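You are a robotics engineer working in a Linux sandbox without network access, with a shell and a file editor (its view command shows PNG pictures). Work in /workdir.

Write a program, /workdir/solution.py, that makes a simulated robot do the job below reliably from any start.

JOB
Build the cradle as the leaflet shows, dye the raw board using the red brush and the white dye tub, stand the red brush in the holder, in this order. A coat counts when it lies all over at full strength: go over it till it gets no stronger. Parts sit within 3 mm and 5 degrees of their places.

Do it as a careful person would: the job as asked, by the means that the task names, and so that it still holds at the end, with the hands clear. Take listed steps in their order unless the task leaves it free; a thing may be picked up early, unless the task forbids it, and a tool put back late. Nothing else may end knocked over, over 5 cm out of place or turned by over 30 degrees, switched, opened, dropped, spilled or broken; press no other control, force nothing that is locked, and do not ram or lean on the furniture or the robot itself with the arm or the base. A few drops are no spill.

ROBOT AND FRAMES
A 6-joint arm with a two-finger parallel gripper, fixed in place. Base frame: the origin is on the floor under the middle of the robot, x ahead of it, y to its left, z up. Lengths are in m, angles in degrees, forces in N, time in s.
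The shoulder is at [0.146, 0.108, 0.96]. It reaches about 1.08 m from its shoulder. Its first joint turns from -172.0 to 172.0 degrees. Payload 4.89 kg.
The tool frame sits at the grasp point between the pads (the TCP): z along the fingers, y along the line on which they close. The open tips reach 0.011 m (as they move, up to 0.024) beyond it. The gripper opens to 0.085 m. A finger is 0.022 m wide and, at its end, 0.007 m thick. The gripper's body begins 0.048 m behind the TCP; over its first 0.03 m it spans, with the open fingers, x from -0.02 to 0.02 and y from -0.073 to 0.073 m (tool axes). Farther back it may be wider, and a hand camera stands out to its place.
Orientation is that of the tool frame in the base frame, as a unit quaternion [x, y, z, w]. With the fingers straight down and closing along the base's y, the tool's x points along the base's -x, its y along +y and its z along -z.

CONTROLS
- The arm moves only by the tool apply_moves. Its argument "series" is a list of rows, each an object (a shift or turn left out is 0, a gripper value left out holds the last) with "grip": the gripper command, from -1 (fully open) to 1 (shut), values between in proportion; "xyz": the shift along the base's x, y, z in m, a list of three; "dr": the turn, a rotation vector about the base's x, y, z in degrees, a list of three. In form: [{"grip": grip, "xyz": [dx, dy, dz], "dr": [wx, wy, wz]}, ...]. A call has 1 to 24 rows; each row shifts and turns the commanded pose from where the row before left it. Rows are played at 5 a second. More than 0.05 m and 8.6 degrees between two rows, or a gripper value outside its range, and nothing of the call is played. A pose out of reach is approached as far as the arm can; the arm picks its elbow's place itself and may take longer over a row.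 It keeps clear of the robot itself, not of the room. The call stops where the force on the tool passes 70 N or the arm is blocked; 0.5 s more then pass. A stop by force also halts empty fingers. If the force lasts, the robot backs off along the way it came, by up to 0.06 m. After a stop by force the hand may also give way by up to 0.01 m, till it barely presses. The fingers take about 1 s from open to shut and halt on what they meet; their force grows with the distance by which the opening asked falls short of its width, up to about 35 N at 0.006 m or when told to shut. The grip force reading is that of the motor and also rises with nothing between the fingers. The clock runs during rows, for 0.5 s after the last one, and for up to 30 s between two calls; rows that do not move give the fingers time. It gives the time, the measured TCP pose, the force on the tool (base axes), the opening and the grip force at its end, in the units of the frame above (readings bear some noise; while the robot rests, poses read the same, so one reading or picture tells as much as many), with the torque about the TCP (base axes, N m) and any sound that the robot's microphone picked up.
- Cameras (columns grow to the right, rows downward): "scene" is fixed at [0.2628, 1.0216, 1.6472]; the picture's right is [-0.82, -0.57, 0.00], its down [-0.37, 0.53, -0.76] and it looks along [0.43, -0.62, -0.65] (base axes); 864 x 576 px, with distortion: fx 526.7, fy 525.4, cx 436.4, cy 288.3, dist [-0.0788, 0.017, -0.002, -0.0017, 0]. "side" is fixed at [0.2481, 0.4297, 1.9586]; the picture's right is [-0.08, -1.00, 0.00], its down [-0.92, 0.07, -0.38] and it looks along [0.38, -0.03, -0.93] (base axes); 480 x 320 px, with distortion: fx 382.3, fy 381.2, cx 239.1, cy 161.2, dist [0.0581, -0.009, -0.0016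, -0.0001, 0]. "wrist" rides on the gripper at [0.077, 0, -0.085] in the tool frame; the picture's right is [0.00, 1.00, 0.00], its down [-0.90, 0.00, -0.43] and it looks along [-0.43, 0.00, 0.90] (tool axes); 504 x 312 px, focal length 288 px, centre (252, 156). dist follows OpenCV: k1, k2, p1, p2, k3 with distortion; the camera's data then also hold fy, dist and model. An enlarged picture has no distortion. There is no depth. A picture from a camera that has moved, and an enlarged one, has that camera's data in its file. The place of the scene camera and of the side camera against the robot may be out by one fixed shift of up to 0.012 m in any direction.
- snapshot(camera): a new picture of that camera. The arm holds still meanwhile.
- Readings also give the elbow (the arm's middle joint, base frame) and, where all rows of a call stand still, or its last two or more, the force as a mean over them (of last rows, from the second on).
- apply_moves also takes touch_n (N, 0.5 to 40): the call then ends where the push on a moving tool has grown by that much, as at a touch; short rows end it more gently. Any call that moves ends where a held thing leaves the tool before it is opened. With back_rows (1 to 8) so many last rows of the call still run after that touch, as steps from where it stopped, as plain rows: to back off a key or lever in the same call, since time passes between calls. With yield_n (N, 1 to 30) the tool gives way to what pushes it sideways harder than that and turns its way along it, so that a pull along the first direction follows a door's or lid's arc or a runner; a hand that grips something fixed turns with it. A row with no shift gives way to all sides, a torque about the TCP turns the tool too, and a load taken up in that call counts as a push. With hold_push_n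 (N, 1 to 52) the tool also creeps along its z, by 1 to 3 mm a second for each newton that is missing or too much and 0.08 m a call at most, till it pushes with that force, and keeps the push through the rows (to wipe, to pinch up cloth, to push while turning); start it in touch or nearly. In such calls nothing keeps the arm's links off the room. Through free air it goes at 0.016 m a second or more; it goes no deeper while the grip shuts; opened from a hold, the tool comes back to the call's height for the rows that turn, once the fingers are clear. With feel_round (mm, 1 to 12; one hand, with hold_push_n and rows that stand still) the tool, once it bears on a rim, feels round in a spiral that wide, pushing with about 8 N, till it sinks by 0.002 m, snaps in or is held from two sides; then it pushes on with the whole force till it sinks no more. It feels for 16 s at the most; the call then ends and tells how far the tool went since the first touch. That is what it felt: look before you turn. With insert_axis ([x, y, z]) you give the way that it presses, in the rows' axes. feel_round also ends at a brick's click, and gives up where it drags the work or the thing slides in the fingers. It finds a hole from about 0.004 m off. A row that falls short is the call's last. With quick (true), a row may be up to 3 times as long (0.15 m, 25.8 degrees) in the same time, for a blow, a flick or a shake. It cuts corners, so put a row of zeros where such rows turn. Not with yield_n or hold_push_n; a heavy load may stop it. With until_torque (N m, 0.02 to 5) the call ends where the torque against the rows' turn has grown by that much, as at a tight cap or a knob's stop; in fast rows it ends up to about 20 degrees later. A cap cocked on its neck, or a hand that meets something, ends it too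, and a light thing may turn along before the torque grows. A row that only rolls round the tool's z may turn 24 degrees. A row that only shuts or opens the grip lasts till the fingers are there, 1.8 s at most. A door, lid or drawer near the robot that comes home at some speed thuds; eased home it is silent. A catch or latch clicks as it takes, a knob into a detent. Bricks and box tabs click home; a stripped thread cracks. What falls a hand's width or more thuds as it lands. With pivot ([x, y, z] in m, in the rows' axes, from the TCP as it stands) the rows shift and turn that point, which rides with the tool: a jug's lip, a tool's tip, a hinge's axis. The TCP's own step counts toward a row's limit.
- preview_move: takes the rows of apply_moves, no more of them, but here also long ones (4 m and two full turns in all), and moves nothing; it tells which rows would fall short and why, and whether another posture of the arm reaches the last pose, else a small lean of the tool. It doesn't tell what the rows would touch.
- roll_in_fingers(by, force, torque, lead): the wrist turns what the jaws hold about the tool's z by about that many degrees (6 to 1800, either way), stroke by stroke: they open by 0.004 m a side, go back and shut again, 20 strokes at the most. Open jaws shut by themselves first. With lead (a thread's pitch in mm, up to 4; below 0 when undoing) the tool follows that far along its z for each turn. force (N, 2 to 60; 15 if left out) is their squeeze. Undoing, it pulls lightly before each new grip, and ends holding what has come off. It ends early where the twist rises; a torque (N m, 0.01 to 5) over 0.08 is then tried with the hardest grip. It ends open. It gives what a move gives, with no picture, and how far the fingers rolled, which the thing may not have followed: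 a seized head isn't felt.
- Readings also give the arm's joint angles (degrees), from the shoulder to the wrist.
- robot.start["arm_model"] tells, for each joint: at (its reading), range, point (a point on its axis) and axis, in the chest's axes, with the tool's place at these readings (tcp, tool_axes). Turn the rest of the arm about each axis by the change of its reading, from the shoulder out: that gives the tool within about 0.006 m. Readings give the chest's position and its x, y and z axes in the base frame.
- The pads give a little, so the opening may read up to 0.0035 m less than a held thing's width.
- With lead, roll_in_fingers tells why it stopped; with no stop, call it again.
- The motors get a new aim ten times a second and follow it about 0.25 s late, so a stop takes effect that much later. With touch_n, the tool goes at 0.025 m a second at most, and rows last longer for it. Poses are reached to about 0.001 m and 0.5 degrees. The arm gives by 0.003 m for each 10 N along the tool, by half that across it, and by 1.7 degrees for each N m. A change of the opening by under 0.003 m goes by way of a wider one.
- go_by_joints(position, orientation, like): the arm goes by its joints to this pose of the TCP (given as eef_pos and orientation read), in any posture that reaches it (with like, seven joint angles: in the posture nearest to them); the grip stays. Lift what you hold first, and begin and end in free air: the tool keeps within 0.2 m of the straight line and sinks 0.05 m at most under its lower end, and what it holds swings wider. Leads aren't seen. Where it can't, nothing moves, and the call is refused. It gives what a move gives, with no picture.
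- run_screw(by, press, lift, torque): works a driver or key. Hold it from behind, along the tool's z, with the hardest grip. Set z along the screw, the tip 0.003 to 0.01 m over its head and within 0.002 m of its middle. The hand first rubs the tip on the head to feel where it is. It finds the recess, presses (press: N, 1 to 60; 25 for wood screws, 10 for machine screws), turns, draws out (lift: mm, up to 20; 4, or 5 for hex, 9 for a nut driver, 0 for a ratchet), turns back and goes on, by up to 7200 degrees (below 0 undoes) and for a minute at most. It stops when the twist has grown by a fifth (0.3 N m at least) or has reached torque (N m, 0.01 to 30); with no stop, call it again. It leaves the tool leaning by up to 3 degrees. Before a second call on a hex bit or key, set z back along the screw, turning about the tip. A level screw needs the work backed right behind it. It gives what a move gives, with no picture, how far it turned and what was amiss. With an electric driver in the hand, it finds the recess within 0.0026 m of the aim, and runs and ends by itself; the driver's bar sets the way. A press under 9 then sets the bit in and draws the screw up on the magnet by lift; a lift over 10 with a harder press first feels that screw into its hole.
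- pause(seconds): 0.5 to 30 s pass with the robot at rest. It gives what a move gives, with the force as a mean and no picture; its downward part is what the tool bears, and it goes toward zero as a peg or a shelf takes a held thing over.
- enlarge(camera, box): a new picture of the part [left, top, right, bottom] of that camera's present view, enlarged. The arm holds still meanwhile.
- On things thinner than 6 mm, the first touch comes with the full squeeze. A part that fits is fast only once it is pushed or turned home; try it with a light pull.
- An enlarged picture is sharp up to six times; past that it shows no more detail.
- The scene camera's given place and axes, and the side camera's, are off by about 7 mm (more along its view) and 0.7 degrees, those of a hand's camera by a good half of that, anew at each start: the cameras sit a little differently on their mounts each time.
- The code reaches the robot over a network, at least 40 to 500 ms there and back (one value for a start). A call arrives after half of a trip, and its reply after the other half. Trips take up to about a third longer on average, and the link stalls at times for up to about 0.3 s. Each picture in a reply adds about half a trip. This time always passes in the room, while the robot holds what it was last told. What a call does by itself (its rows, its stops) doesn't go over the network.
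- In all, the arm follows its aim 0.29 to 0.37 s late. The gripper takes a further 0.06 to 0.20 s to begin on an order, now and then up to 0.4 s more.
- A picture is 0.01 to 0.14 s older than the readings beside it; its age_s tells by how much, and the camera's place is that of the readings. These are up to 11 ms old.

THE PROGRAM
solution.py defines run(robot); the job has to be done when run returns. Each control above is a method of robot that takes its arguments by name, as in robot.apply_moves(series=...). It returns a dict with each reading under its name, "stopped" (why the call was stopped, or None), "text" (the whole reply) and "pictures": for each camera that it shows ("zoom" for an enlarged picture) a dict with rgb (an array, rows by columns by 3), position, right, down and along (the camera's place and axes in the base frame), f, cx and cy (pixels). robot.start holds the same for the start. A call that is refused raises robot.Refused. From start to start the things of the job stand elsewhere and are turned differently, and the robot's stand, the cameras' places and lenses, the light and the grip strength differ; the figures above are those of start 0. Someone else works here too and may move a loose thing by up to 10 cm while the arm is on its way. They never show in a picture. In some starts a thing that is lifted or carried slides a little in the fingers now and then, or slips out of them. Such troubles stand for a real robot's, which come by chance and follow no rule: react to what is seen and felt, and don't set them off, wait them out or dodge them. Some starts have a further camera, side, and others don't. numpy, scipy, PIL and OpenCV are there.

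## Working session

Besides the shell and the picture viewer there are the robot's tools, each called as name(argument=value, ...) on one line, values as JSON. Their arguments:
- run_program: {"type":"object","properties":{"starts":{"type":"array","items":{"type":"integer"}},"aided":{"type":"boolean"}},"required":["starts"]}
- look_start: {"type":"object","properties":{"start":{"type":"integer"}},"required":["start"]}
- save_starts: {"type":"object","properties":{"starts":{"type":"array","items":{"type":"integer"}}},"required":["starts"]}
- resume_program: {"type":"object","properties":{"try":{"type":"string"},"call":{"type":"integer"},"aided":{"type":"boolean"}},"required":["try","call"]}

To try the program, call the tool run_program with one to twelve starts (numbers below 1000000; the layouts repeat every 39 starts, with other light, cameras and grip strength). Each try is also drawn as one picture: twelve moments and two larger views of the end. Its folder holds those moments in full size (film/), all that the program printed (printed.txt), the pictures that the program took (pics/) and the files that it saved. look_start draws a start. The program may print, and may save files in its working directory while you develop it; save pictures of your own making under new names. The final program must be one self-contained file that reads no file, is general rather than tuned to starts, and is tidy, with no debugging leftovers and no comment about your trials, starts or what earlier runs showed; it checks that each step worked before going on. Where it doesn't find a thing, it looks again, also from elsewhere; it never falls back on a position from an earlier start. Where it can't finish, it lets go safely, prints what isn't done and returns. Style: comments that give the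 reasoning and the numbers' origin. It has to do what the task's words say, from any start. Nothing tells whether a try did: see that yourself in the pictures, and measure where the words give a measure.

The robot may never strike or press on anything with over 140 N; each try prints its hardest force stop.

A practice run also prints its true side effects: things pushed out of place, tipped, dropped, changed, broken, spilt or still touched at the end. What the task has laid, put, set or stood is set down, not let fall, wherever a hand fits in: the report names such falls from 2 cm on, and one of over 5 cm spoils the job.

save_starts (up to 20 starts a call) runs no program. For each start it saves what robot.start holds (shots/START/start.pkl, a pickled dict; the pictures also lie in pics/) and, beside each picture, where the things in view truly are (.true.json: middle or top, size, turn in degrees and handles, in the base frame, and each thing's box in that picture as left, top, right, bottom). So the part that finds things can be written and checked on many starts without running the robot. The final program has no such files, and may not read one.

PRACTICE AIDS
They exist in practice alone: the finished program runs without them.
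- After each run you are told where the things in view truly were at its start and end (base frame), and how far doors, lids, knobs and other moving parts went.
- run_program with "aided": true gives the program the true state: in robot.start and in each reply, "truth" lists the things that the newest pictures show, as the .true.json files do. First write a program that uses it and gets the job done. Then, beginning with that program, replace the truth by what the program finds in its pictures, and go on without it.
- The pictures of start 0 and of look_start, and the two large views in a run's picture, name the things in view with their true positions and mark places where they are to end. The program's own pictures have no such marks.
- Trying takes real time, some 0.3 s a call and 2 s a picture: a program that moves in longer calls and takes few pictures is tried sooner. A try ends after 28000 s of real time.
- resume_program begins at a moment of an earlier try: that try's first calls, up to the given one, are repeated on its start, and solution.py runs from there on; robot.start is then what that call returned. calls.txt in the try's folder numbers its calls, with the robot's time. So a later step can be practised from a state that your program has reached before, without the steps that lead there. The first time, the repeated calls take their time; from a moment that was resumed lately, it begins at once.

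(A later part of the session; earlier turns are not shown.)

```bash
cd /workdir && cat dev/src/50_scout.py; cat dev/src/96_board.py
```

```text
# ---------------------------------------------------------------- keeping track of the things
PARTS = (BEARER, BAR, BOARD)
BENCH_WHITE = (-190, 190), (-1, 0.08), (-0.45, 1)
HALF_TURN = flat((0, 0, 0), 180)
CERTAIN = 1.2  # a search scores edges and tint, each up to 1
# Yaws and tilts of three views of one place; the second set sees what lies behind something.
ROUND = (-45, (28, 0)), (0, (0, -15)), (45, (-28, 0))
BEYOND = (150, (20, 0)), (150, (0, 15)), (150, (-20, 0))
# Seen from opposite sides and at a slant, a thing shows every error in the camera's given place.
OPPOSITE = (90, (25, 0)), (90, (0, 0)), (0, (0, -20)), (-90, (0, 0)), (-90, (-25, 0))
# Rows of survey poses (x, z and the y's), high over everything on the bench; the second is a second look.
SWEEPS = ((0.55, 1.25, (-0.2, 0.15, 0.5)), (0.62, 1.22, (0.55, 0.27, -0.03, -0.33)))


class Scout:
    """Moves the hand about and knows where the things are."""

    def __init__(self, robot):
        self.arm = Arm(robot)
        self.eye = Eye(robot, self.arm)
        self.plan = Planner(self.arm, self.eye)
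        self.things = self.plan.things
        self.held = self.grasp = None  # the thing in the fingers, and the tool's pose in its frame

    def all_of(self, *shapes):
        return [thing for thing in self.things if thing.shape in shapes]

    def others(self, thing):
        """The boxes of all other things whose places are known."""
        hulls = [other.hull for other in self.things if other is not thing and not other.unsure]
        return np.concatenate([self.plan.fixtures] + hulls)

    def top_of(self, part):
        """The uppermost of the parts that are stacked on this one, or else itself."""
        above = [other for other in self.all_of(*PARTS) if other is not self.held and not other.unsure
                 and other.centre[2] > part.centre[2] + 0.005 and gaps(part.hull, other.hull).min() < 0.002]
        return self.top_of(above[0]) if above else part

    def moving(self):
        hand = hand_boxes(self.arm.opening)
        return np.concatenate([hand, inv(self.grasp) @ self.held.shape.hull]) if self.held else hand

    def travel(self, end):
        load = (inv(self.grasp) @ self.held.shape.middle)[:3, 3] if self.held else None
        moving, obstacles = self.moving(), self.plan.obstacles(self.held)
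        try:
            path = self.plan.route(end, moving, obstacles, load)
        except NoWay:  # the hand may be in a corner from which all the usual ways graze something
            self.arm.straight(self.plan.way_out(moving, obstacles), touch_n=15)
            path = self.plan.route(end, moving, obstacles, load)
        self.arm.follow(path)

    def missing(self, thing, frame, views):
        """Whether the views have that pose in plain sight and do not show the thing's tint there."""
        core, likeness = apply(frame, thing.shape.core), []
        for view in views:
            camera = view.camera[:3, 3]
            steep = unit(camera - core)[:, 2] > 0.75  # at a slant the tub's wall hides the dye
            plain = steep & ~blocked(camera, core, self.others(thing))
            like = self.eye.tinted(thing.shape.tint, [view], core)
            likeness += list(like[plain & np.isfinite(like)])
        return len(likeness) > 0.5 * len(core) and np.mean(likeness) < 0.25

    def look(self):
        """Takes a picture, and notes any loose thing that is not where it should be in it."""
        view = self.eye.look()
        if self.held:
            self.held.frame = self.arm.tool @ inv(self.grasp)
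        for thing in self.all_of(TUB, BRUSH, *PARTS):
            if thing is not self.held and thing is self.top_of(thing) and self.missing(thing, thing.frame, [view]):
                thing.unsure = True
        return view

    def look_at(self, target, distance, yaw, tilt=(0, 0)):
        self.travel(self.plan.viewpoint(np.asarray(target), distance, yaw, self.moving(), tilt))
        return self.look()

    def look_round(self, target, distance, sides=ROUND):
        """Views from different sides, which together give heights and tilts."""
        return [self.look_at(target, distance, yaw, tilt) for yaw, tilt in sides]

    def go_aloft(self, x, y, z):
        """To a place high over the bench, facing it. Before anything is known the hand is high up already."""
        end = pose((x, y, z), (0, -15, 0)) @ DOWN
        if self.things:
            self.travel(end)
        else:
            self.arm.follow(self.arm.line(self.arm.tool, end) + [end])

    def sweep(self, x, z, places):
        views = []
        for y in places:
            self.go_aloft(x, y, z)
            views.append(self.look())
        return views

    def skim(self):
        """Views from low over the bench's front, where the hand's shade takes the glare off light wood."""
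        views = []
        for place in apply(self.plan.origin, [(u, 0.1, 0) for u in np.arange(-0.6, 0.5, 0.15)]):
            with contextlib.suppress(NoWay):
                views.append(self.look_at(place, 0.3, 0))
        return views

    def possible(self, shape, frame, covers):
        """Whether a thing can lie at that pose: on something and in nothing, but for the error of measuring."""
        large = covers[np.linalg.norm(covers[:, :3, :3], axis=1).max(1) > 0.01]  # dowels do go into a bearer
        return (gaps(frame @ shape.solid[:1], large).min() > -0.006
                and gaps(frame @ shape.solid, self.strip(height=-100)[None]).min() > -0.008
                and gaps(frame @ shape.hull, np.concatenate([covers, self.plan.ground])).min() < 0.008)

    def search(self, shape, views, region, rests, give, covers):
        """Looks for a shape in a region (a box), in any yaw and in postures near those given.

        Gives a score and the best pose, or 0 and None.
        Where `give` allows no change of height, the shape stands on the bench.
        """
        eye, found = self.eye, [(0, None)]
        for rest in rests:
            anchor = apply(rest, shape.core.mean(0))
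            seeds = apply(region, eye.random.uniform(-1, 1, (60000, 3)))
            if not give[2]:
                seeds[:, 2] = self.plan.bench + anchor[2]
            seeds = seeds[eye.tinted(shape.tint, views, seeds) > 0.4]
            seeds = seeds[~inside(seeds, swollen(covers, 0.002))]
            if not len(seeds):
                continue
            count = 10000
            lean = eye.random.standard_t(2, (count, 3)).clip(-8, 8) * give[3:] * (1.5, 1.5, 0)
            frames = (flat(seeds[eye.random.integers(len(seeds), size=count)], eye.random.uniform(0, 360, count))
                      @ pose(turn=lean) @ pose(-anchor) @ rest)
            for frame in eye.climb(shape, views, frames, give)[:6]:
                for reach in (6, 3):
                    frame, borne = eye.fit(shape, frame, views, give, covers, reach)
                frame, extra = self.orient(shape, frame, views, covers)
                match = eye.match(shape, views, frame)
                if borne > shape.enough and match > 0.25 and (shape is PLATE or self.possible(shape, frame, covers)):
                    found.append((borne + match + extra, frame))
        return max(found, key=lambda item: item[0])

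    def orient(self, shape, frame, views, covers):
        """Turns a pose so that a board's stamp, or a bar's row of four nails, is where the model has it.

        Gives the pose, and how plainly any nails show.
        """
        if shape is BOARD:
            ways = frame, frame @ about_length(BOARD, 180)
            return min(ways, key=lambda way: sum(self.eye.stamp_shown(way, view, covers) for view in views)), 0
        if shape is not BAR:
            return frame, 0
        ways = frame, frame @ HALF_TURN
        shown = np.array([[self.eye.nails_shown(way, view, covers) for way in ways] for view in views])
        # Seen along the bar, the nails of a row run together and both ways look alike; such views have no say.
        # From above the right way shows ten times as plainly as the wrong one.
        telling = shown.max(1) > 2 * shown.min(1) + 0.01
        return ways[shown[telling].sum(0).argmax()], 2 * shown.mean(0).max()

    def strip(self, back=90, height=1):
        """The part of the bench that is worked on, from its front edge to so many mm behind the plate's middle."""
        return self.plan.origin @ boxes((-750, 650, -back, self.plan.front / MM, 0, height))[0]

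    def lay_out(self, plate, views):
        """Goes by the plate from here on, and finds how far the bench's white top reaches in front of it."""
        self.plan.lay_out(plate.frame)
        depths = np.arange(0.1, 0.4, 0.005)
        lines = apply(plate.frame, [(u, v, 0) for v in depths for u in np.arange(-0.5, 0.5, 0.01)])
        white = np.nan_to_num(self.eye.tinted(BENCH_WHITE, views, lines)).reshape(len(depths), -1).mean(1)
        self.plan.front = depths[white > 0.6 * white.max()].max()

    def discover(self, shape, looks, region, rest, give):
        """Finds one more thing of that shape, in the views of the first of the looks that shows it."""
        for views in (look() for look in looks):
            _, frame = self.search(shape, views, region, [rest], give, self.others(None))
            if frame is not None and (shape is not TUB or self.is_white(frame, views)):
                self.things.append(Thing(shape, frame))
                return self.things[-1]
        raise Trouble(f"did not find the {shape.name}")

    def is_white(self, tub, views):
        """Whether a vessel's rim is about as light as the bench, unlike that of the dark pot."""
        rim = apply(tub, circle(0.042, 0.056, 24))
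        lightness = np.concatenate([sample(view.colour, view.project(rim))[:, 2] for view in views])
        return np.nanmedian(lightness) - self.eye.white[2] > -0.7

    def uprights(self):
        """What may hide the plate's edges, without the bench, whose height is not yet known well enough."""
        return np.concatenate([thing.hull for thing in self.all_of(PLATE, LEAFLET, HOLDER)])

    def fit_mount(self, frame, views, reaches):
        """Fits the camera's place on the hand together with the plate's pose, and gives that pose."""
        for reach in reaches:
            frame = self.eye.fit(PLATE, frame, views, FLOATING, self.uprights(), reach, calibrate=True)[0]
        return frame

    def calibrate(self, plate, views):
        """Calibrates the camera on the plate, till views from all sides agree; gives these views."""
        rough = self.eye.correction
        for distance in (0.32, 0.37):
            close = self.look_round(plate.place, distance, OPPOSITE)
            # From the opposite side an error shows doubled: 10 mm and 1 degree then make some 30 pixels.
            frame = self.fit_mount(plate.frame, views + close, (60, 30, 10, 3))
            # A view in which only two of the plate's sides match bears out half of its edges.
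            if all(self.eye.borne_out(PLATE, frame, [view], self.uprights()).mean() > 0.6 for view in close):
                plate.frame = frame
                return close
            self.eye.correction = rough
        raise Trouble("could not calibrate the camera on the plate")

    def survey(self):
        """Finds everything, and on the way the camera's true place on the hand."""
        x, z, _ = SWEEPS[0]
        self.go_aloft(x, self.arm.tool[1, 3], z)  # outward first: close to the shoulder, the robot is in its own way
        views = self.sweep(*SWEEPS[0])
        # Further looks are taken only when a thing is missed.
        looks = [lambda: views, functools.cache(lambda: views + self.sweep(*SWEEPS[1]))]
        self.eye.balance(views)
        plate = self.discover(PLATE, looks, boxes((400, 1100, -500, 900, 720, 900))[0], np.eye(4), FLOATING)
        plate.frame = self.fit_mount(plate.frame, views, (10, 3))  # so that these views at least agree
        if plate.frame[0, 1] > 0:
            plate.frame = plate.frame @ HALF_TURN
        self.eye.balance_on(plate.frame, views)
        self.lay_out(plate, views)
        # What stands tall has to be known before the hand comes lower.
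        self.discover(LEAFLET, looks, self.strip(), PROPPED, SLIDING)
        holder = self.discover(HOLDER, looks, self.strip(), np.eye(4), SLIDING)
        brush = Thing(BRUSH, holder.frame @ IN_HOLDER)
        self.things.append(brush)
        before = plate.place
        close = self.calibrate(plate, views)
        self.lay_out(plate, views)
        for thing in self.all_of(LEAFLET, HOLDER):  # these were seen as far off as the plate was
            thing.frame = pose(plate.place - before) @ thing.frame
            thing.frame = self.eye.fit(thing.shape, thing.frame, views + close, SLIDING, self.others(thing), 6)[0]
        brush.frame, brush.unsure = holder.frame @ IN_HOLDER, False
        looks.insert(1, functools.cache(self.skim))
        for shape in (TUB, BOARD, BEARER, BEARER, BAR, BAR):
            self.discover(shape, looks, self.strip(), np.eye(4), SLIDING)

    def sighted(self, thing, views, give):
        """The pose at which the views show a thing near its last place, or None."""
        shape, covers = thing.shape, self.others(thing)
        slide = 0.1 if abs(thing.frame[2, 0]) < 0.2 else 0  # what lies flat may have been pushed along
        frame, borne = self.eye.track(shape, thing.frame, views, give, covers, 6, roam=give, slide=slide)
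        # A plain fit stands even if it collides with where a neighbour is thought to be.
        fits = borne > 0.8 or (borne > shape.enough and self.possible(shape, frame, covers))
        return self.orient(shape, frame, views, covers)[0] if fits and not self.missing(thing, frame, views) else None

    def confirm(self, thing, views, give):
        """Gives a thing's pose in the views; where they do not show it, it has to be searched for."""
        core = apply(thing.frame, thing.shape.core)
        if np.isfinite(self.eye.tinted(thing.shape.tint, views, core)).mean() < 0.2:
            return thing.frame  # too little of it is in the pictures to tell
        frame = self.sighted(thing, views, give)
        thing.unsure = frame is None
        if thing.unsure:
            raise Trouble(f"the {thing.shape.name} is not where it was")
        return frame

    def locate(self, thing, views, give=SLIDING):
        thing.frame = self.confirm(thing, views, give)

    def hunt(self, thing, views, region):
        """Searches a region for a loose thing, lying in any way that it can."""
        shape, covers = thing.shape, self.others(thing)
        if shape not in (BRUSH, *PARTS):
            return self.search(shape, views, region, [np.eye(4)], SLIDING, covers)
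        rolls = {BOARD: (0, 60, -60), BRUSH: (0, 90)}.get(shape, (0, 90, 180, 270))
        rests = [about_length(shape, roll) for roll in rolls]
        score, frame = self.search(shape, views, region, rests + [ON_TIP] * (shape is BRUSH), TUMBLING, covers)
        if frame is None:
            return 0, None
        if shape is BEARER:
            frame = self.which_face(frame, views, covers)
        # What seems to lie a little in the bench lies on it, and what lies nearly flat on it lies quite flat.
        frame = raised(frame, np.clip(self.plan.bench - lowest(frame @ shape.hull), 0, 0.004))
        level = resting(shape, squared(frame), self.plan.bench)
        if abs(apply(level @ shape.hull, CORNERS) - apply(frame @ shape.hull, CORNERS)).max() < 0.003:
            frame = self.eye.fit(shape, level, views, SLIDING, covers, 2)[0]
        return score, frame

    def which_face(self, frame, views, covers):
        """A bearer is nearly square: of the ways it can lie along a line, takes that with most edges borne out."""
        upright, ways = np.degrees(np.arctan2(-frame[2, 1], frame[2, 2])), []
        for roll in (0, *(upright + np.arange(0, 360, 90))):
            turned = frame @ about_length(BEARER, roll)
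            for reach in (6, 3):
                turned = self.eye.fit(BEARER, turned, views, TUMBLING, covers, reach)[0]
            # An edge that does not show counts against it, and those of the notches count four times.
            whole, notches = ((self.eye.borne_out(shape, turned, views, covers) - 0.6).sum()
                              for shape in (BEARER, NOTCHES))
            ways.append((whole + 3 * notches, turned))
        return max(ways, key=lambda way: way[0])[1]

    def find_again(self, thing):
        """Searches for a thing that was moved or has fallen: first around its last place, then everywhere."""
        centre, found = np.append(thing.centre[:2], self.plan.bench + 0.03), [(0, None)]
        x, y, _ = apply(inv(self.plan.origin), centre) / MM
        near = self.plan.origin @ boxes((x - 200, x + 200, max(y - 200, -220), y + 200, 0, 160))[0]

        def examined(score, frame):  # what was seen from afar is only a hint
            if frame is None:
                return 0, None
            views = self.look_round(apply(frame, thing.shape.middle[:3, 3]), 0.28)
            return self.hunt(thing, views, swollen(frame @ thing.shape.hull, 0.03)[0])

        def nearby(sides):
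            views = self.look_round(centre, 0.32, sides)
            score, frame = self.hunt(thing, views, near)
            if frame is None:  # the search by colour misses what is half hidden
                stayed = self.sighted(thing, views, LEANING if thing.shape is BRUSH else SLIDING)
                return (0, None) if stayed is None else (CERTAIN, stayed)
            return (score, frame) if np.linalg.norm(frame[:2, 3] - centre[:2]) < 0.1 else examined(score, frame)

        def everywhere(sweep):
            views = self.sweep(*sweep) if sweep else self.skim()
            return examined(*self.hunt(thing, views, self.strip(back=220, height=150)))

        for way, poses in [(nearby, ROUND), (nearby, BEYOND)] + [(everywhere, sweep) for sweep in (*SWEEPS, None)]:
            with contextlib.suppress(NoWay):
                found.append(way(poses))
            score, frame = max(found, key=lambda item: item[0])
            if score > CERTAIN:
                break
        if frame is None:
            raise Trouble(f"did not find the {thing.shape.name} again")
        thing.frame, thing.unsure = frame, False
# test: the board is let go over the cradle's front, so that it flips
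LIMIT[0]=1600
_put=Handler.put; _B=[0]
def _board_put(self,goal):
    if self.held.shape is BOARD and not _B[0]:
        _B[0]=1; arm=self.arm; y=np.random.default_rng(int(arm.robot.start['pictures']['wrist']['rgb'].sum())).uniform(0.045,0.06)
        self.travel(pose((-y,0,0.022))@goal@self.grasp); arm.last=arm.tool
        arm.reading=arm.robot.apply_moves(series=[{'grip':-1.0}]); arm.reading=arm.robot.pause(seconds=1)
        arm.reading=arm.robot.apply_moves(series=[{'grip':1.0}]); arm.holding=0; print('DROP board',y); raise Lost('it slipped out of the fingers')
    return _put(self,goal)
Handler.put=_board_put
Job.dye=lambda s:setattr(s,'coated',True)
```

```bash
cd /workdir && cat dev/src/60_hand.py dev/src/80_run.py
```

```text
# ---------------------------------------------------------------- taking and setting down
GIVE_ACROSS = 0.00015  # m per N: how the arm gives sideways, by its data sheet
# How a held thing may have moved, about the TCP: across, between the pads, down; and the turns about these.
IN_FINGERS = np.array([0.001, 0.0015, 0.003, 0.4, 1.5, 0.4])
ALONG_PADS = (1, 0, 1, 0, 1, 0)  # only in these ways can it go far
SLIDE = 0.012  # half a pad's width
SEATED = 0.0028  # a part that is not in rests at least 5 mm high, the depth of the shallowest notch
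LIGHT_PUSH = 3.5  # N: a harder push would turn a part in the fingers
# Corners (mm) of the path on which a part is felt into its place: along it, across it, then in rows.
FEELING = ((4.5, 0), (-4.5, 0), (0, 0), (0, 3.5), (0, -3.5), (3, -3), (3, 3), (1.5, 3), (1.5, -3),
           (-1.5, -3), (-1.5, 3), (-3, 3), (-3, -3))


class Handler(Scout):
    """Takes things up, carries them and sets them down."""

    def headroom(self, part, frame):
        """How high a part must be over that pose to be free of whatever it sits in or on."""
        for height in (LIFT, 0.035, 0.05, 0.07, 0.1):
            if gaps(raised(frame, height) @ part.shape.hull, self.plan.obstacles(part)).min() > 0.006:
                break
        return height

    def spread(self, part, tool, width):
        """Opens the fingers as wide as there is room for at that pose."""
        for opening in (width + 4 * PLAY, width + 2 * PLAY, width + PLAY):
            hand = hand_boxes(min(opening, WIDE_OPEN))
            if self.plan.room([tool, hovering(tool)], hand, self.plan.obstacles(part)).min() > 0.008:
                break
        self.arm.grip(opening)

    def take(self, part, grasp):
        """Looks closely at the part, grips it and lifts it."""
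        arm, shape, planned = self.arm, part.shape, part.frame

        def aim(within=0.02):
            if abs(apply(part.frame @ shape.hull, CORNERS) - apply(planned @ shape.hull, CORNERS)).max() > within:
                raise Trouble(f"the {shape.name} lies otherwise than was planned for")
            return part.frame @ about_length(shape, grasp.roll) @ grasp.frame

        self.plan.failed.append(aim())  # until it has worked
        self.spread(part, aim(), grasp.width)
        views = [self.look_at(part.centre, 0.27, yaw_of(aim() @ DOWN))]
        self.locate(part, views)
        self.travel(hovering(aim(), highest(part.hull)))
        views.append(self.look())
        earlier = part.frame
        self.locate(part, views[1:], 0.2 * SLIDING)
        aim(within=0.012)  # someone may have moved it while the arm was on its way
        fits = [self.eye.fit(shape, start, views, SLIDING, self.others(part)) for start in (part.frame, earlier)]
        part.frame = fits[1][0] if fits[1][1] > fits[0][1] + 0.1 else fits[0][0]
        tool = aim(within=0.006)
        part.unsure = True  # until it is in the fingers
        arm.settle(hovering(tool, highest(part.hull)), 0.0015)
        if arm.creep(tool, 0.017, touch=6):
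            raise Trouble(f"the fingers met something on the way down to the {shape.name}")
        arm.settle(tool, MM)
        gripped = arm.tool
        arm.grip(0)
        if abs(arm.opening - grasp.width) > 0.005:
            raise Trouble(f"the fingers missed the {shape.name}")
        self.plan.failed.pop()
        # The pads square and centre the part; along it and in height it stays as the tool found it.
        off = apply(inv(tool), gripped[:3, 3]) * (1, 0, 1)
        self.held, self.grasp = part, grasp.frame @ pose(off)
        arm.holding, part.unsure = arm.opening, False
        if arm.creep(raised(gripped, self.headroom(part, part.frame)), 0.015, touch=20):
            raise Trouble(f"the {shape.name} caught on something as it was lifted")
        # A part that lay flat may have been moved along between the open fingers.
        self.measure_hold(slide=0.1 if shape in PARTS and abs(planned[2, 0]) < 0.5 else SLIDE)
        if abs(self.grasp - grasp.frame)[0, 3] > 0.025:
            raise Trouble(f"the {shape.name} was gripped too far along")

    def measure_hold(self, slide=SLIDE):
        """Takes a picture and corrects how the held thing sits in the fingers."""
        part, views, tool = self.held, [self.look()], self.arm.tool
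        pivot, covers = flat(tool[:3, 3], yaw_of(tool @ flat((0, 0, 0), 90)) - 90), self.others(part)
        frame, borne = self.eye.track(part.shape, part.frame, views, IN_FINGERS, covers, 10,
                                      roam=IN_FINGERS * ALONG_PADS, slide=slide, pivot=pivot)
        if borne < 0.35:
            raise Trouble(f"could not make out how the {part.shape.name} sits in the fingers")
        part.frame, self.grasp = frame, inv(frame) @ tool
        return views[0]

    def press_home(self, goal):
        """Lowers the held thing in short steps till it bears; returns how high over the goal it came to rest."""
        arm, tool = self.arm, goal @ self.grasp
        free = arm.force
        for _ in range(50):
            push, left = arm.force - free, arm.tool[2, 3] - tool[2, 3]
            if push[2] > (3 if left < SEATED else 5) or left < -0.012:
                break
            # Where a dowel or a notch pushes it aside, that is the way in: go along with it.
            guided = (abs(push[:2]) > 1.5) & (self.held.shape is not BOARD)
            tool[:2, 3] = np.where(guided, arm.tool[:2, 3] + push[:2] * GIVE_ACROSS, tool[:2, 3])
            arm.straight(raised(tool, left - np.clip(left / 2, 0.0015, 0.003 if push[2] < 1.5 else 0.0015)))
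        return arm.tool[2, 3] - tool[2, 3]

    def feel_about(self, goal):
        """Slides the held thing about under a light push, a millimetre at a time; returns whether it dropped in."""
        arm, start = self.arm, self.arm.tool
        for corner in FEELING:
            target = start[:3, 3] + goal[:3, :3] @ (*corner, 0) * MM
            for _ in range(10):
                way = (target - arm.tool[:3, 3]) * (1, 1, 0)
                if np.linalg.norm(way) < 0.0007 or arm.force @ unit(way) < -6:  # there, or against a wall
                    break
                step = unit(way) * min(np.linalg.norm(way), 0.0012)
                arm.play([{"xyz": step.tolist()}, {}], hold_push_n=LIGHT_PUSH, insert_axis=[0, 0, -1])
                if arm.tool[2, 3] < start[2, 3] - 0.002:
                    return True
        return False

    def seat(self, goal):
        """Lowers the held thing into its place, by feel if it lands on a rim; returns whether it is in."""
        arm, home = self.arm, (goal @ self.grasp)[2, 3]
        # Only a seat in the cradle has to be found exactly; elsewhere it will do that the thing bears.
        allowed = SEATED if goal[2, 2] > 0.99 and goal[2, 3] > self.plan.bench + MM else 0.015
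        if self.press_home(goal) < allowed:
            return True
        for _ in range(2):  # a bar drops twice: over the bearers, and into their notches
            if not self.feel_about(goal):
                break
            for _ in range(6):
                before = arm.tool[2, 3]
                arm.play([{}] * 5, hold_push_n=LIGHT_PUSH, insert_axis=[0, 0, -1], yield_n=2)
                if arm.tool[2, 3] > before - MM / 2:
                    break
            if arm.tool[2, 3] < home + allowed:
                return True
        return False

    def attainable(self, goal):
        """The goal; tipped a little if the part has turned in the fingers so that the hand has no room there."""
        part = self.held
        for tip in (0, 2, -2, 4, -4, 6, -6):
            aim = goal @ part.shape.middle @ pose(turn=tip * self.grasp[:3, 1]) @ inv(part.shape.middle)
            aim = resting(part.shape, aim, lowest(goal @ part.shape.hull))
            tool = raised(aim @ self.grasp, 0.003)  # it may drop that last bit if the fingertips land first
            if np.isfinite(self.plan.strain(tool[None], self.arm.opening, self.plan.obstacles(part))[0]):
                return aim
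        raise Trouble(f"the {part.shape.name} has slid too far in the fingers")

    def put(self, goal):
        """Carries the held thing to the goal, sets it down and lets go."""
        arm, part = self.arm, self.held
        height = self.headroom(part, goal)
        self.travel(raised(goal @ self.grasp, height))
        for last_try in (False, True):
            self.measure_hold()
            aim = self.attainable(goal)
            arm.settle(raised(aim @ self.grasp, height - 0.004))
            if self.seat(aim):
                return self.let_go()
            if last_try and (arm.tool - aim @ self.grasp)[2, 3] < 2 * SEATED:
                part.unsure = True  # a fingertip may have landed first: let go, and look whether it drops in
                self.let_go()
                break
            arm.creep(raised(arm.tool, goal[2, 3] + height - (arm.tool @ inv(self.grasp))[2, 3]), 0.015, touch=20)
        raise Trouble(f"the {part.shape.name} would not go into its place")

    def let_go(self):
        arm, part, tool, width = self.arm, self.held, self.arm.tool, self.arm.opening
        part.frame, part.fell, self.held = tool @ inv(self.grasp), False, None
        if abs(part.frame[2, 0]) > 0.9:  # what stands on end first comes to rest between pads 2 mm away
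            arm.grip(width + 0.004)
            arm.play([{}] * 5)
        self.spread(part, tool, width)
        if arm.creep(hovering(tool, highest(part.hull)), 0.025, touch=6):
            part.unsure = True
            raise Trouble(f"the fingers caught on the {part.shape.name}")

    def deliver(self, goal):
        """Puts the held thing at the goal and looks how it has come to rest."""
        part = self.held
        self.put(goal)
        part.frame = resting(part.shape, squared(part.frame), lowest(goal @ part.shape.hull))
        if part.shape is BRUSH:  # it may lean, which one view does not tell from a change of height
            self.locate(part, self.look_round(part.centre, 0.25), LEANING)
        elif goal[2, 2] < 0.9:  # it was left to tip over or to lean, and only a search tells how it lies now
            part.unsure = True
        else:
            self.locate(part, [self.look_at(part.centre, 0.27, yaw_of(self.arm.tool @ DOWN))])

    def set_aside(self):
        """Sets the held part down on the nearest free place, on a face that the present hold allows."""
        part, hand = self.held, hand_boxes(self.arm.opening + PLAY)
        part.frame = self.arm.tool @ inv(self.grasp)
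        rests = [about_length(part.shape, 90 * k) @ inv(part.shape.middle) for k in range(4)]
        rests = [pose(turn=turn_of(rest)) for rest in rests if (rest @ self.grasp)[2, 2] < -0.2]
        spots = self.plan.spots(part, rests or [pose(turn=turn_of(squared(part.frame)))], part.place)
        for spot in (spot for spot in spots if not self.plan.times_failed(spot)):
            tool = spot @ self.grasp
            tool = raised(tool, np.clip(self.plan.bench + 0.002 - lowest(tool @ hand), 0, 0.015))
            if self.plan.strain(tool[None], self.arm.opening + PLAY, self.plan.obstacles(part), steep=0.2)[0] < 3:
                self.plan.failed.append(spot)  # until it is reached
                self.travel(raised(tool, LIFT))
                self.plan.failed.pop()
                self.press_home(tool @ inv(self.grasp))
                part.unsure = True
                return self.let_go()
        raise Trouble(f"found no place to set the {part.shape.name} down")

    def give_up_hold(self):
        """As a last resort lowers the held thing where it is, as far as the hand has room, and lets go."""
        tools = pose(np.outer(np.arange(0, 0.3, 0.005), (0, 0, -1))) @ self.arm.tool
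        room = self.plan.room(tools, hand_boxes(self.arm.opening + PLAY), self.plan.obstacles(self.held))
        clear = np.cumprod((room > 0.012) & (self.arm.spare_reach(tools) > 0)).sum()
        self.arm.straight(tools[max(clear - 1, 0)], touch_n=3)
        self.let_go()

    def make_room(self, part):
        """Frees a part that the fingers cannot get around: presses on it, or on its neighbour, and slides that away."""
        arm, part.unsure = self.arm, True
        mover, tool, shift = self.plan.way_to_slide(part)
        arm.grip(0)
        self.travel(raised(tool, 0.02))
        mover.unsure = True
        if arm.creep(raised(tool, -0.022), 0.014, touch=3):  # a bar's ends lie 18 mm under its nails' points
            path = [arm.tool] * 5 + arm.line(arm.tool, shift @ arm.tool, 0.005)  # the push builds up first
            arm.follow(path, hold_push_n=8, insert_axis=[0, 0, -1])
            mover.frame = shift @ mover.frame
        raise Trouble(f"the fingers had no room around the {part.shape.name}")

    def bring(self, parts, goals):
        """Moves one of the parts to one of the goals or, where no one grasp does that, a stage toward it."""
        ways = {part: self.plan.ways_to_take(part, part.frame) for part in parts}
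        grasp, part, goal = min(((self.plan.best_for(part, ways[part], [goal]), part, goal)
                                 for part in parts for goal in goals), key=lambda option: option[0].cost)
        if grasp.cost > 7:
            for other in filter(ways.get, parts):
                staged, spot = self.plan.by_way_of(other, ways[other], goals)
                if staged.cost + 1 < grasp.cost:
                    grasp, part, goal = staged, other, spot
        if grasp.frame is None:
            return self.make_room(part)
        self.take(part, grasp)
        self.deliver(goal)


def run(robot):
    job = Job(robot)
    try:
        undone = job.work()
    except Exception as error:  # whatever has happened, the hand still has to let go and get clear
        undone = [f"stopped early: {error}"]
    try:
        job.withdraw()
    except (Trouble, robot.Refused) as trouble:
        undone.append(f"the hand may not be clear: {trouble}")
    print("Not done: " + "; ".join(undone) if undone else "Done: cradle built, board dyed, brush in its holder.")
```

```bash
cd /workdir && cat dev/src/70_job.py; ls runs | tail -8; cat runs/064_start12/printed.txt | tail -40
```

```text
# ---------------------------------------------------------------- the job
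# The cradle as the leaflet shows it, in the plate's frame (x along it, y toward the robot): the bearers on
# the dowels, the bars in their notches with both rows of four nails toward -x, the board on the nails.
SEATS = ((BEARER, flat((0, -0.042, 0.009), 0)), (BEARER, flat((0, 0.042, 0.009), 0)),
         (BAR, flat((0.095, 0, 0.020), -90)), (BAR, flat((-0.095, 0, 0.020), -90)),
         (BOARD, flat((0, 0, 0.056), 0)))
LANES = (-0.014, 0.014)  # the brush is 26 mm wide and the board 56 mm
STROKE_END = 0.103  # the 10 mm thick tip stays on the board, whose ends are at 112 mm
DIPPED = 0.014  # the tip's height in the tub: the dye stands 38 mm high, so it wets 24 of the bristles' 38 mm
BRUSH_PUSH = 3  # N: enough to lay dye on, too little to drag or tip the board on its nails
# The coat is read as log(G / B), since red clips in a bright picture, in 8 patches a lane of 9 points each.
# The brush hides the very middle.
PATCHES = MM * np.array([[(x + dx, np.sign(lane) * y, 16) for dx in (-5, 0, 5) for y in (12, 16, 20)]
                         for lane in LANES for x in (-99, -74, -49, -24, 24, 49, 74, 99)])
DYED, NO_STRONGER = 0.10, 0.03  # a full coat adds about 0.3 to the raw wood's reading, which repeats within 0.015
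MOST_ROUNDS, MOST_STEPS = 7, 100  # without setbacks it takes 2 rounds and 9 steps
MOST_SETBACKS = 14  # at any one stage of the work


class Job(Handler):
    def __init__(self, robot):
        super().__init__(robot)
        self.coated = False
        self.shades = []  # the board's patches: raw, and then after each round

    def goals(self, shape, seat):
        goal = self.plan.origin @ seat
        return [goal] if shape is BAR else [goal, goal @ HALF_TURN]

    def occupant(self, shape, seat):
        """The part that is in that seat, with some margin against the 3 mm and 5 degrees allowed."""
        for part, goal in itertools.product(self.all_of(shape), self.goals(shape, seat)):
            off = inv(goal) @ part.frame
            if np.linalg.norm(off[:2, 3]) < 0.0024 and abs(off[2, 3]) < 0.003 and np.linalg.norm(turn_of(off)) < 2.5:
                return part
        return None

    def open_seat(self):
        return next((seat for seat in SEATS if not self.occupant(*seat)), None)

    def brush_stands(self):
        """Whether the brush's tip is on the floor of the holder's slot, with the handle up."""
        brush = inv(self.all_of(HOLDER)[0].frame) @ self.all_of(BRUSH)[0].frame
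        return not self.held and brush[2, 0] > 0.97 and (abs(apply(brush, TIP)) < (0.012, 0.008, 0.012)).all()

    def build(self, shape, seat):
        """Fills a seat, after clearing away any part that lies in the way from above."""
        settled = [self.occupant(*other) for other in itertools.takewhile(lambda other: other[1] is not seat, SEATS)]
        settled += [self.occupant(*other) for other in SEATS if other[0] is shape]
        loose = [part for part in self.all_of(*PARTS) if part not in settled]
        goals = self.goals(shape, seat)
        shaft = np.concatenate([raised(goals[0], up) @ shape.hull for up in (0, 0.02, 0.04)])
        in_the_way = [part for part in loose if gaps(part.hull, shaft).min() < 0.003]
        in_the_way.sort(key=lambda part: -highest(part.hull))
        tops = [self.top_of(part) for part in in_the_way[:1] or loose if part.shape is shape or in_the_way]
        fitting = [part for part in tops if part.shape is shape]
        if fitting:
            return self.bring(fitting, goals)
        grasps = self.plan.ways_to_take(tops[0], tops[0].frame)
        if not grasps:
            return self.make_room(tops[0])
        self.take(tops[0], grasps[0])
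        self.set_aside()

    def stand_brush(self):
        holder, brush = self.all_of(HOLDER)[0], self.all_of(BRUSH)[0]
        goals = [holder.frame @ turn @ IN_HOLDER for turn in (np.eye(4), HALF_TURN)]
        if not self.held:
            return self.bring([brush], goals)
        self.deliver(min(goals, key=lambda goal: np.linalg.norm(turn_of(inv(goal) @ brush.frame))))

    def upright_at(self, point):
        """The brush's pose with its tip at that point and its breadth across the board."""
        brush, yaw = self.all_of(BRUSH)[0], yaw_of(self.plan.origin)
        options = [flat(point, yaw + turn) @ ON_TIP for turn in (0, 180)]
        return max(options, key=lambda frame: frame[:3, 1] @ brush.frame[:3, 1])

    def take_brush(self):
        brush, tub, holder = (self.all_of(shape)[0] for shape in (BRUSH, TUB, HOLDER))
        board = self.occupant(*SEATS[-1])
        self.locate(tub, [self.look_at(tub.centre, 0.27, 0)])
        views = self.look_round(holder.place + (0, 0, 0.08), 0.25)
        frame, borne = self.eye.fit(HOLDER, holder.frame, views, SLIDING, self.others(holder), 6)
        if borne > HOLDER.enough:  # it is screwed down, so these close views can only make its place more exact
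            holder.frame = frame
        self.locate(brush, views, LEANING)
        stroke_ends = apply(board.frame, [(x, y, BOARD.size[2]) for x in (-STROKE_END, STROKE_END) for y in LANES])
        points = [*stroke_ends, tub.place + (0, 0, DIPPED)]
        ways = [grasp for grasp in self.plan.ways_to_take(brush, brush.frame, rolled=False) if grasp.width < 0.015]
        grasp = self.plan.best_for(brush, ways, [self.upright_at(point) for point in points])
        if grasp.frame is None:
            raise Trouble("found no grasp of the brush that reaches tub and board")
        self.take(brush, grasp)

    def dip(self):
        """Dips the bristles, and lets them drain over the dye so that they do not drip on the way."""
        arm, tub = self.arm, self.all_of(TUB)[0]

        def tool(height):
            return self.upright_at(tub.place + (0, 0, height)) @ self.grasp

        self.travel(tool(0.08))
        self.locate(tub, [self.measure_hold()])
        arm.settle(tool(0.08), 0.003)
        touched = arm.creep(tool(DIPPED), 0.035, touch=3)
        arm.play([{}] * 5)
        arm.straight(tool(0.05), 0.01)
        arm.play([{}] * 24)
        arm.straight(tool(0.085), 0.01)
        if touched:
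            tub.unsure = True
            raise Trouble("the brush met something in the tub")

    def paint(self, board, lane):
        """Four strokes along one half of the board, beginning and ending in its middle."""
        arm = self.arm

        def tool(x, height):
            return self.upright_at(apply(board.frame, (x, lane, BOARD.size[2] + height))) @ self.grasp

        self.travel(tool(0, 0.02))
        self.measure_hold()
        free = arm.force[2]
        arm.settle(tool(0, 0.004), MM)
        for _ in range(20):
            if arm.force[2] - free > 1.5:
                break
            arm.straight(tool(0, arm.tool[2, 3] - tool(0, 0)[2, 3] - MM))
        else:
            raise Trouble("the brush did not reach the board")
        # Each stroke goes in three parts, so that the drift is made good before the board's end.
        for x in np.array([0.7, 1, 0, -0.7, -1, 0, 0.7, 1, 0, -0.7, -1, 0]) * STROKE_END:
            aim = tool(x, 0)
            aim[2, 3] = arm.tool[2, 3]
            arm.straight(aim, 0.012, hold_push_n=BRUSH_PUSH, insert_axis=[0, 0, -1])
        arm.straight(raised(arm.tool, 0.02), 0.01)

    def measure_coat(self, board):
        """Reads the board's patches, seen past the brush while that is held low over the plate's front."""
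        points = apply(board.frame, PATCHES.reshape(-1, 3))

        def off_centre(tool):
            seen = apply(inv(tool @ self.eye.mount), points)
            return abs(seen[:, :2] / seen[:, 2:] / (0.8, 0.45)).max()  # 1 is near the picture's border

        tools = [self.upright_at(apply(self.plan.origin, (0, y, z))) @ self.grasp
                 for z in (0.092, 0.12) for y in (0.03, 0.045, 0.06, 0.08)]
        self.travel(min(tools, key=lambda tool: max(off_centre(tool), 1)))
        view = self.measure_hold()
        self.confirm(board, [view], 0.2 * SLIDING)
        colour = sample(view.colour, view.project(points))
        colour[blocked(view.camera[:3, 3], points, swollen(self.held.hull, 0.002))] = np.nan
        return np.ma.masked_invalid(colour[:, 1]).reshape(len(PATCHES), -1).mean(1)

    def dye(self):
        """One more round over the whole board; the coat is done when a round has made it no stronger."""
        if not self.held:
            self.take_brush()
        board = self.occupant(*SEATS[-1])
        if not self.shades:
            self.shades.append(self.measure_coat(board))
        for lane in LANES:
            self.dip()
            self.paint(board, lane)
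        self.shades.append(self.measure_coat(board))
        raw, (before, now) = self.shades[0], self.shades[-2:]
        self.coated = bool((now - before).max() < NO_STRONGER and (now - raw).min() > DYED)

    def recover(self, first_try):
        """Gets back to an empty hand in free air after a step went wrong."""
        arm, part = self.arm, self.held
        if part and not arm.holding:  # it fell, shortly before the arm stopped
            part.frame, part.unsure, part.fell, self.held = arm.tool @ inv(self.grasp), True, True, None
            back = arm.last[:3, 3] - arm.tool[:3, 3]
            part.frame = pose(back * min(0.5, 0.07 / (np.linalg.norm(back) + MM))) @ part.frame
        if self.held:
            if lowest(arm.tool @ inv(self.grasp) @ part.shape.hull) < self.plan.bench + 0.08:
                arm.straight(raised(arm.tool, 0.02), touch_n=15)
            return self.stand_brush() if part.shape is BRUSH and first_try else self.set_aside()
        if arm.opening < 0.075:
            arm.grip(arm.opening + PLAY if arm.opening > 0.005 else 0.02)
        if part and part.shape is BAR:
            # A fingertip may have jammed askew between the 18 mm long nails: a pinch squares the bar and frees it.
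            arm.straight(raised(arm.tool, 0.018), touch_n=15)
            for opening in (0, 0.02, 0, 0.02):
                arm.grip(opening)
        rise = np.clip(self.plan.bench + 0.2 - arm.tool[2, 3], 0, 0.08)  # the brush in its holder is 0.17 m high
        arm.straight(raised(arm.tool, rise), touch_n=15)
        arm.grip(WIDE_OPEN)

    def step(self):
        """Does the next thing that the state of the work calls for; returns whether all is done."""
        unsure = [thing for thing in self.things if thing.unsure]
        seat = self.open_seat()
        dyeing = not self.coated and len(self.shades) <= MOST_ROUNDS
        if self.held and self.held.shape is not BRUSH:
            self.set_aside()
        elif self.held and (unsure or seat or not dyeing):
            self.stand_brush()
        elif unsure:
            self.find_again(unsure[0])
        elif not self.held and not self.brush_stands():
            self.stand_brush()
        elif seat:
            self.coated = False  # a last round follows any work on the cradle, which keeps the order of the steps
            self.build(*seat)
        elif dyeing:
            self.dye()
        elif self.all_of(BRUSH)[0].fell:  # it is to be stood in the holder, not to have dropped in
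            self.stand_brush()
        else:
            return self.inspect()
        return False

    def inspect(self):
        """A last look at the board; what lies under it is held in place by dowels and notches."""
        board = self.occupant(*SEATS[-1])
        self.locate(board, [self.look_at(board.centre, 0.28, yaw) for yaw in (0, -60)])
        return not self.open_seat() and not any(thing.unsure for thing in self.things)

    def work(self):
        """Works till the job is done or no headway is made; returns what is left undone."""
        self.survey()
        farthest, setbacks = 0, 0
        for _ in range(MOST_STEPS):
            reached = sum(self.occupant(*seat) is not None for seat in SEATS) + len(self.shades)
            if reached > farthest:
                farthest, setbacks = reached, 0
            try:
                if self.step():
                    break
            except Trouble as trouble:
                print(f"Setback: {trouble}")
                setbacks += 1
                for attempt in range(3):
                    try:
                        self.recover(attempt == 0)
                        break
                    except Trouble as further:
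                        print(f"Setback: {further}")
                if setbacks > MOST_SETBACKS:
                    break
        checks = [(self.open_seat(), "the cradle is not complete"),
                  (not self.coated, "the coat is not known to be at full strength"),
                  (not self.brush_stands(), "the brush is not in the holder")]
        checks += [(thing.unsure, f"the {thing.shape.name} was lost from sight") for thing in self.things]
        return [text for undone, text in checks if undone]

    def withdraw(self):
        """Lets go of whatever is still held, resting on what is under it, and takes the hand up and away."""
        if self.held:
            self.give_up_hold()
        x, z, _ = SWEEPS[0]
        self.go_aloft(x, 0.1, z)


063_start38
063_start7
064_start12
064_start14
064_start19
064_start23
064_start28
064_start5
KeyboardInterrupt: dev time limit | setbacks 10
```

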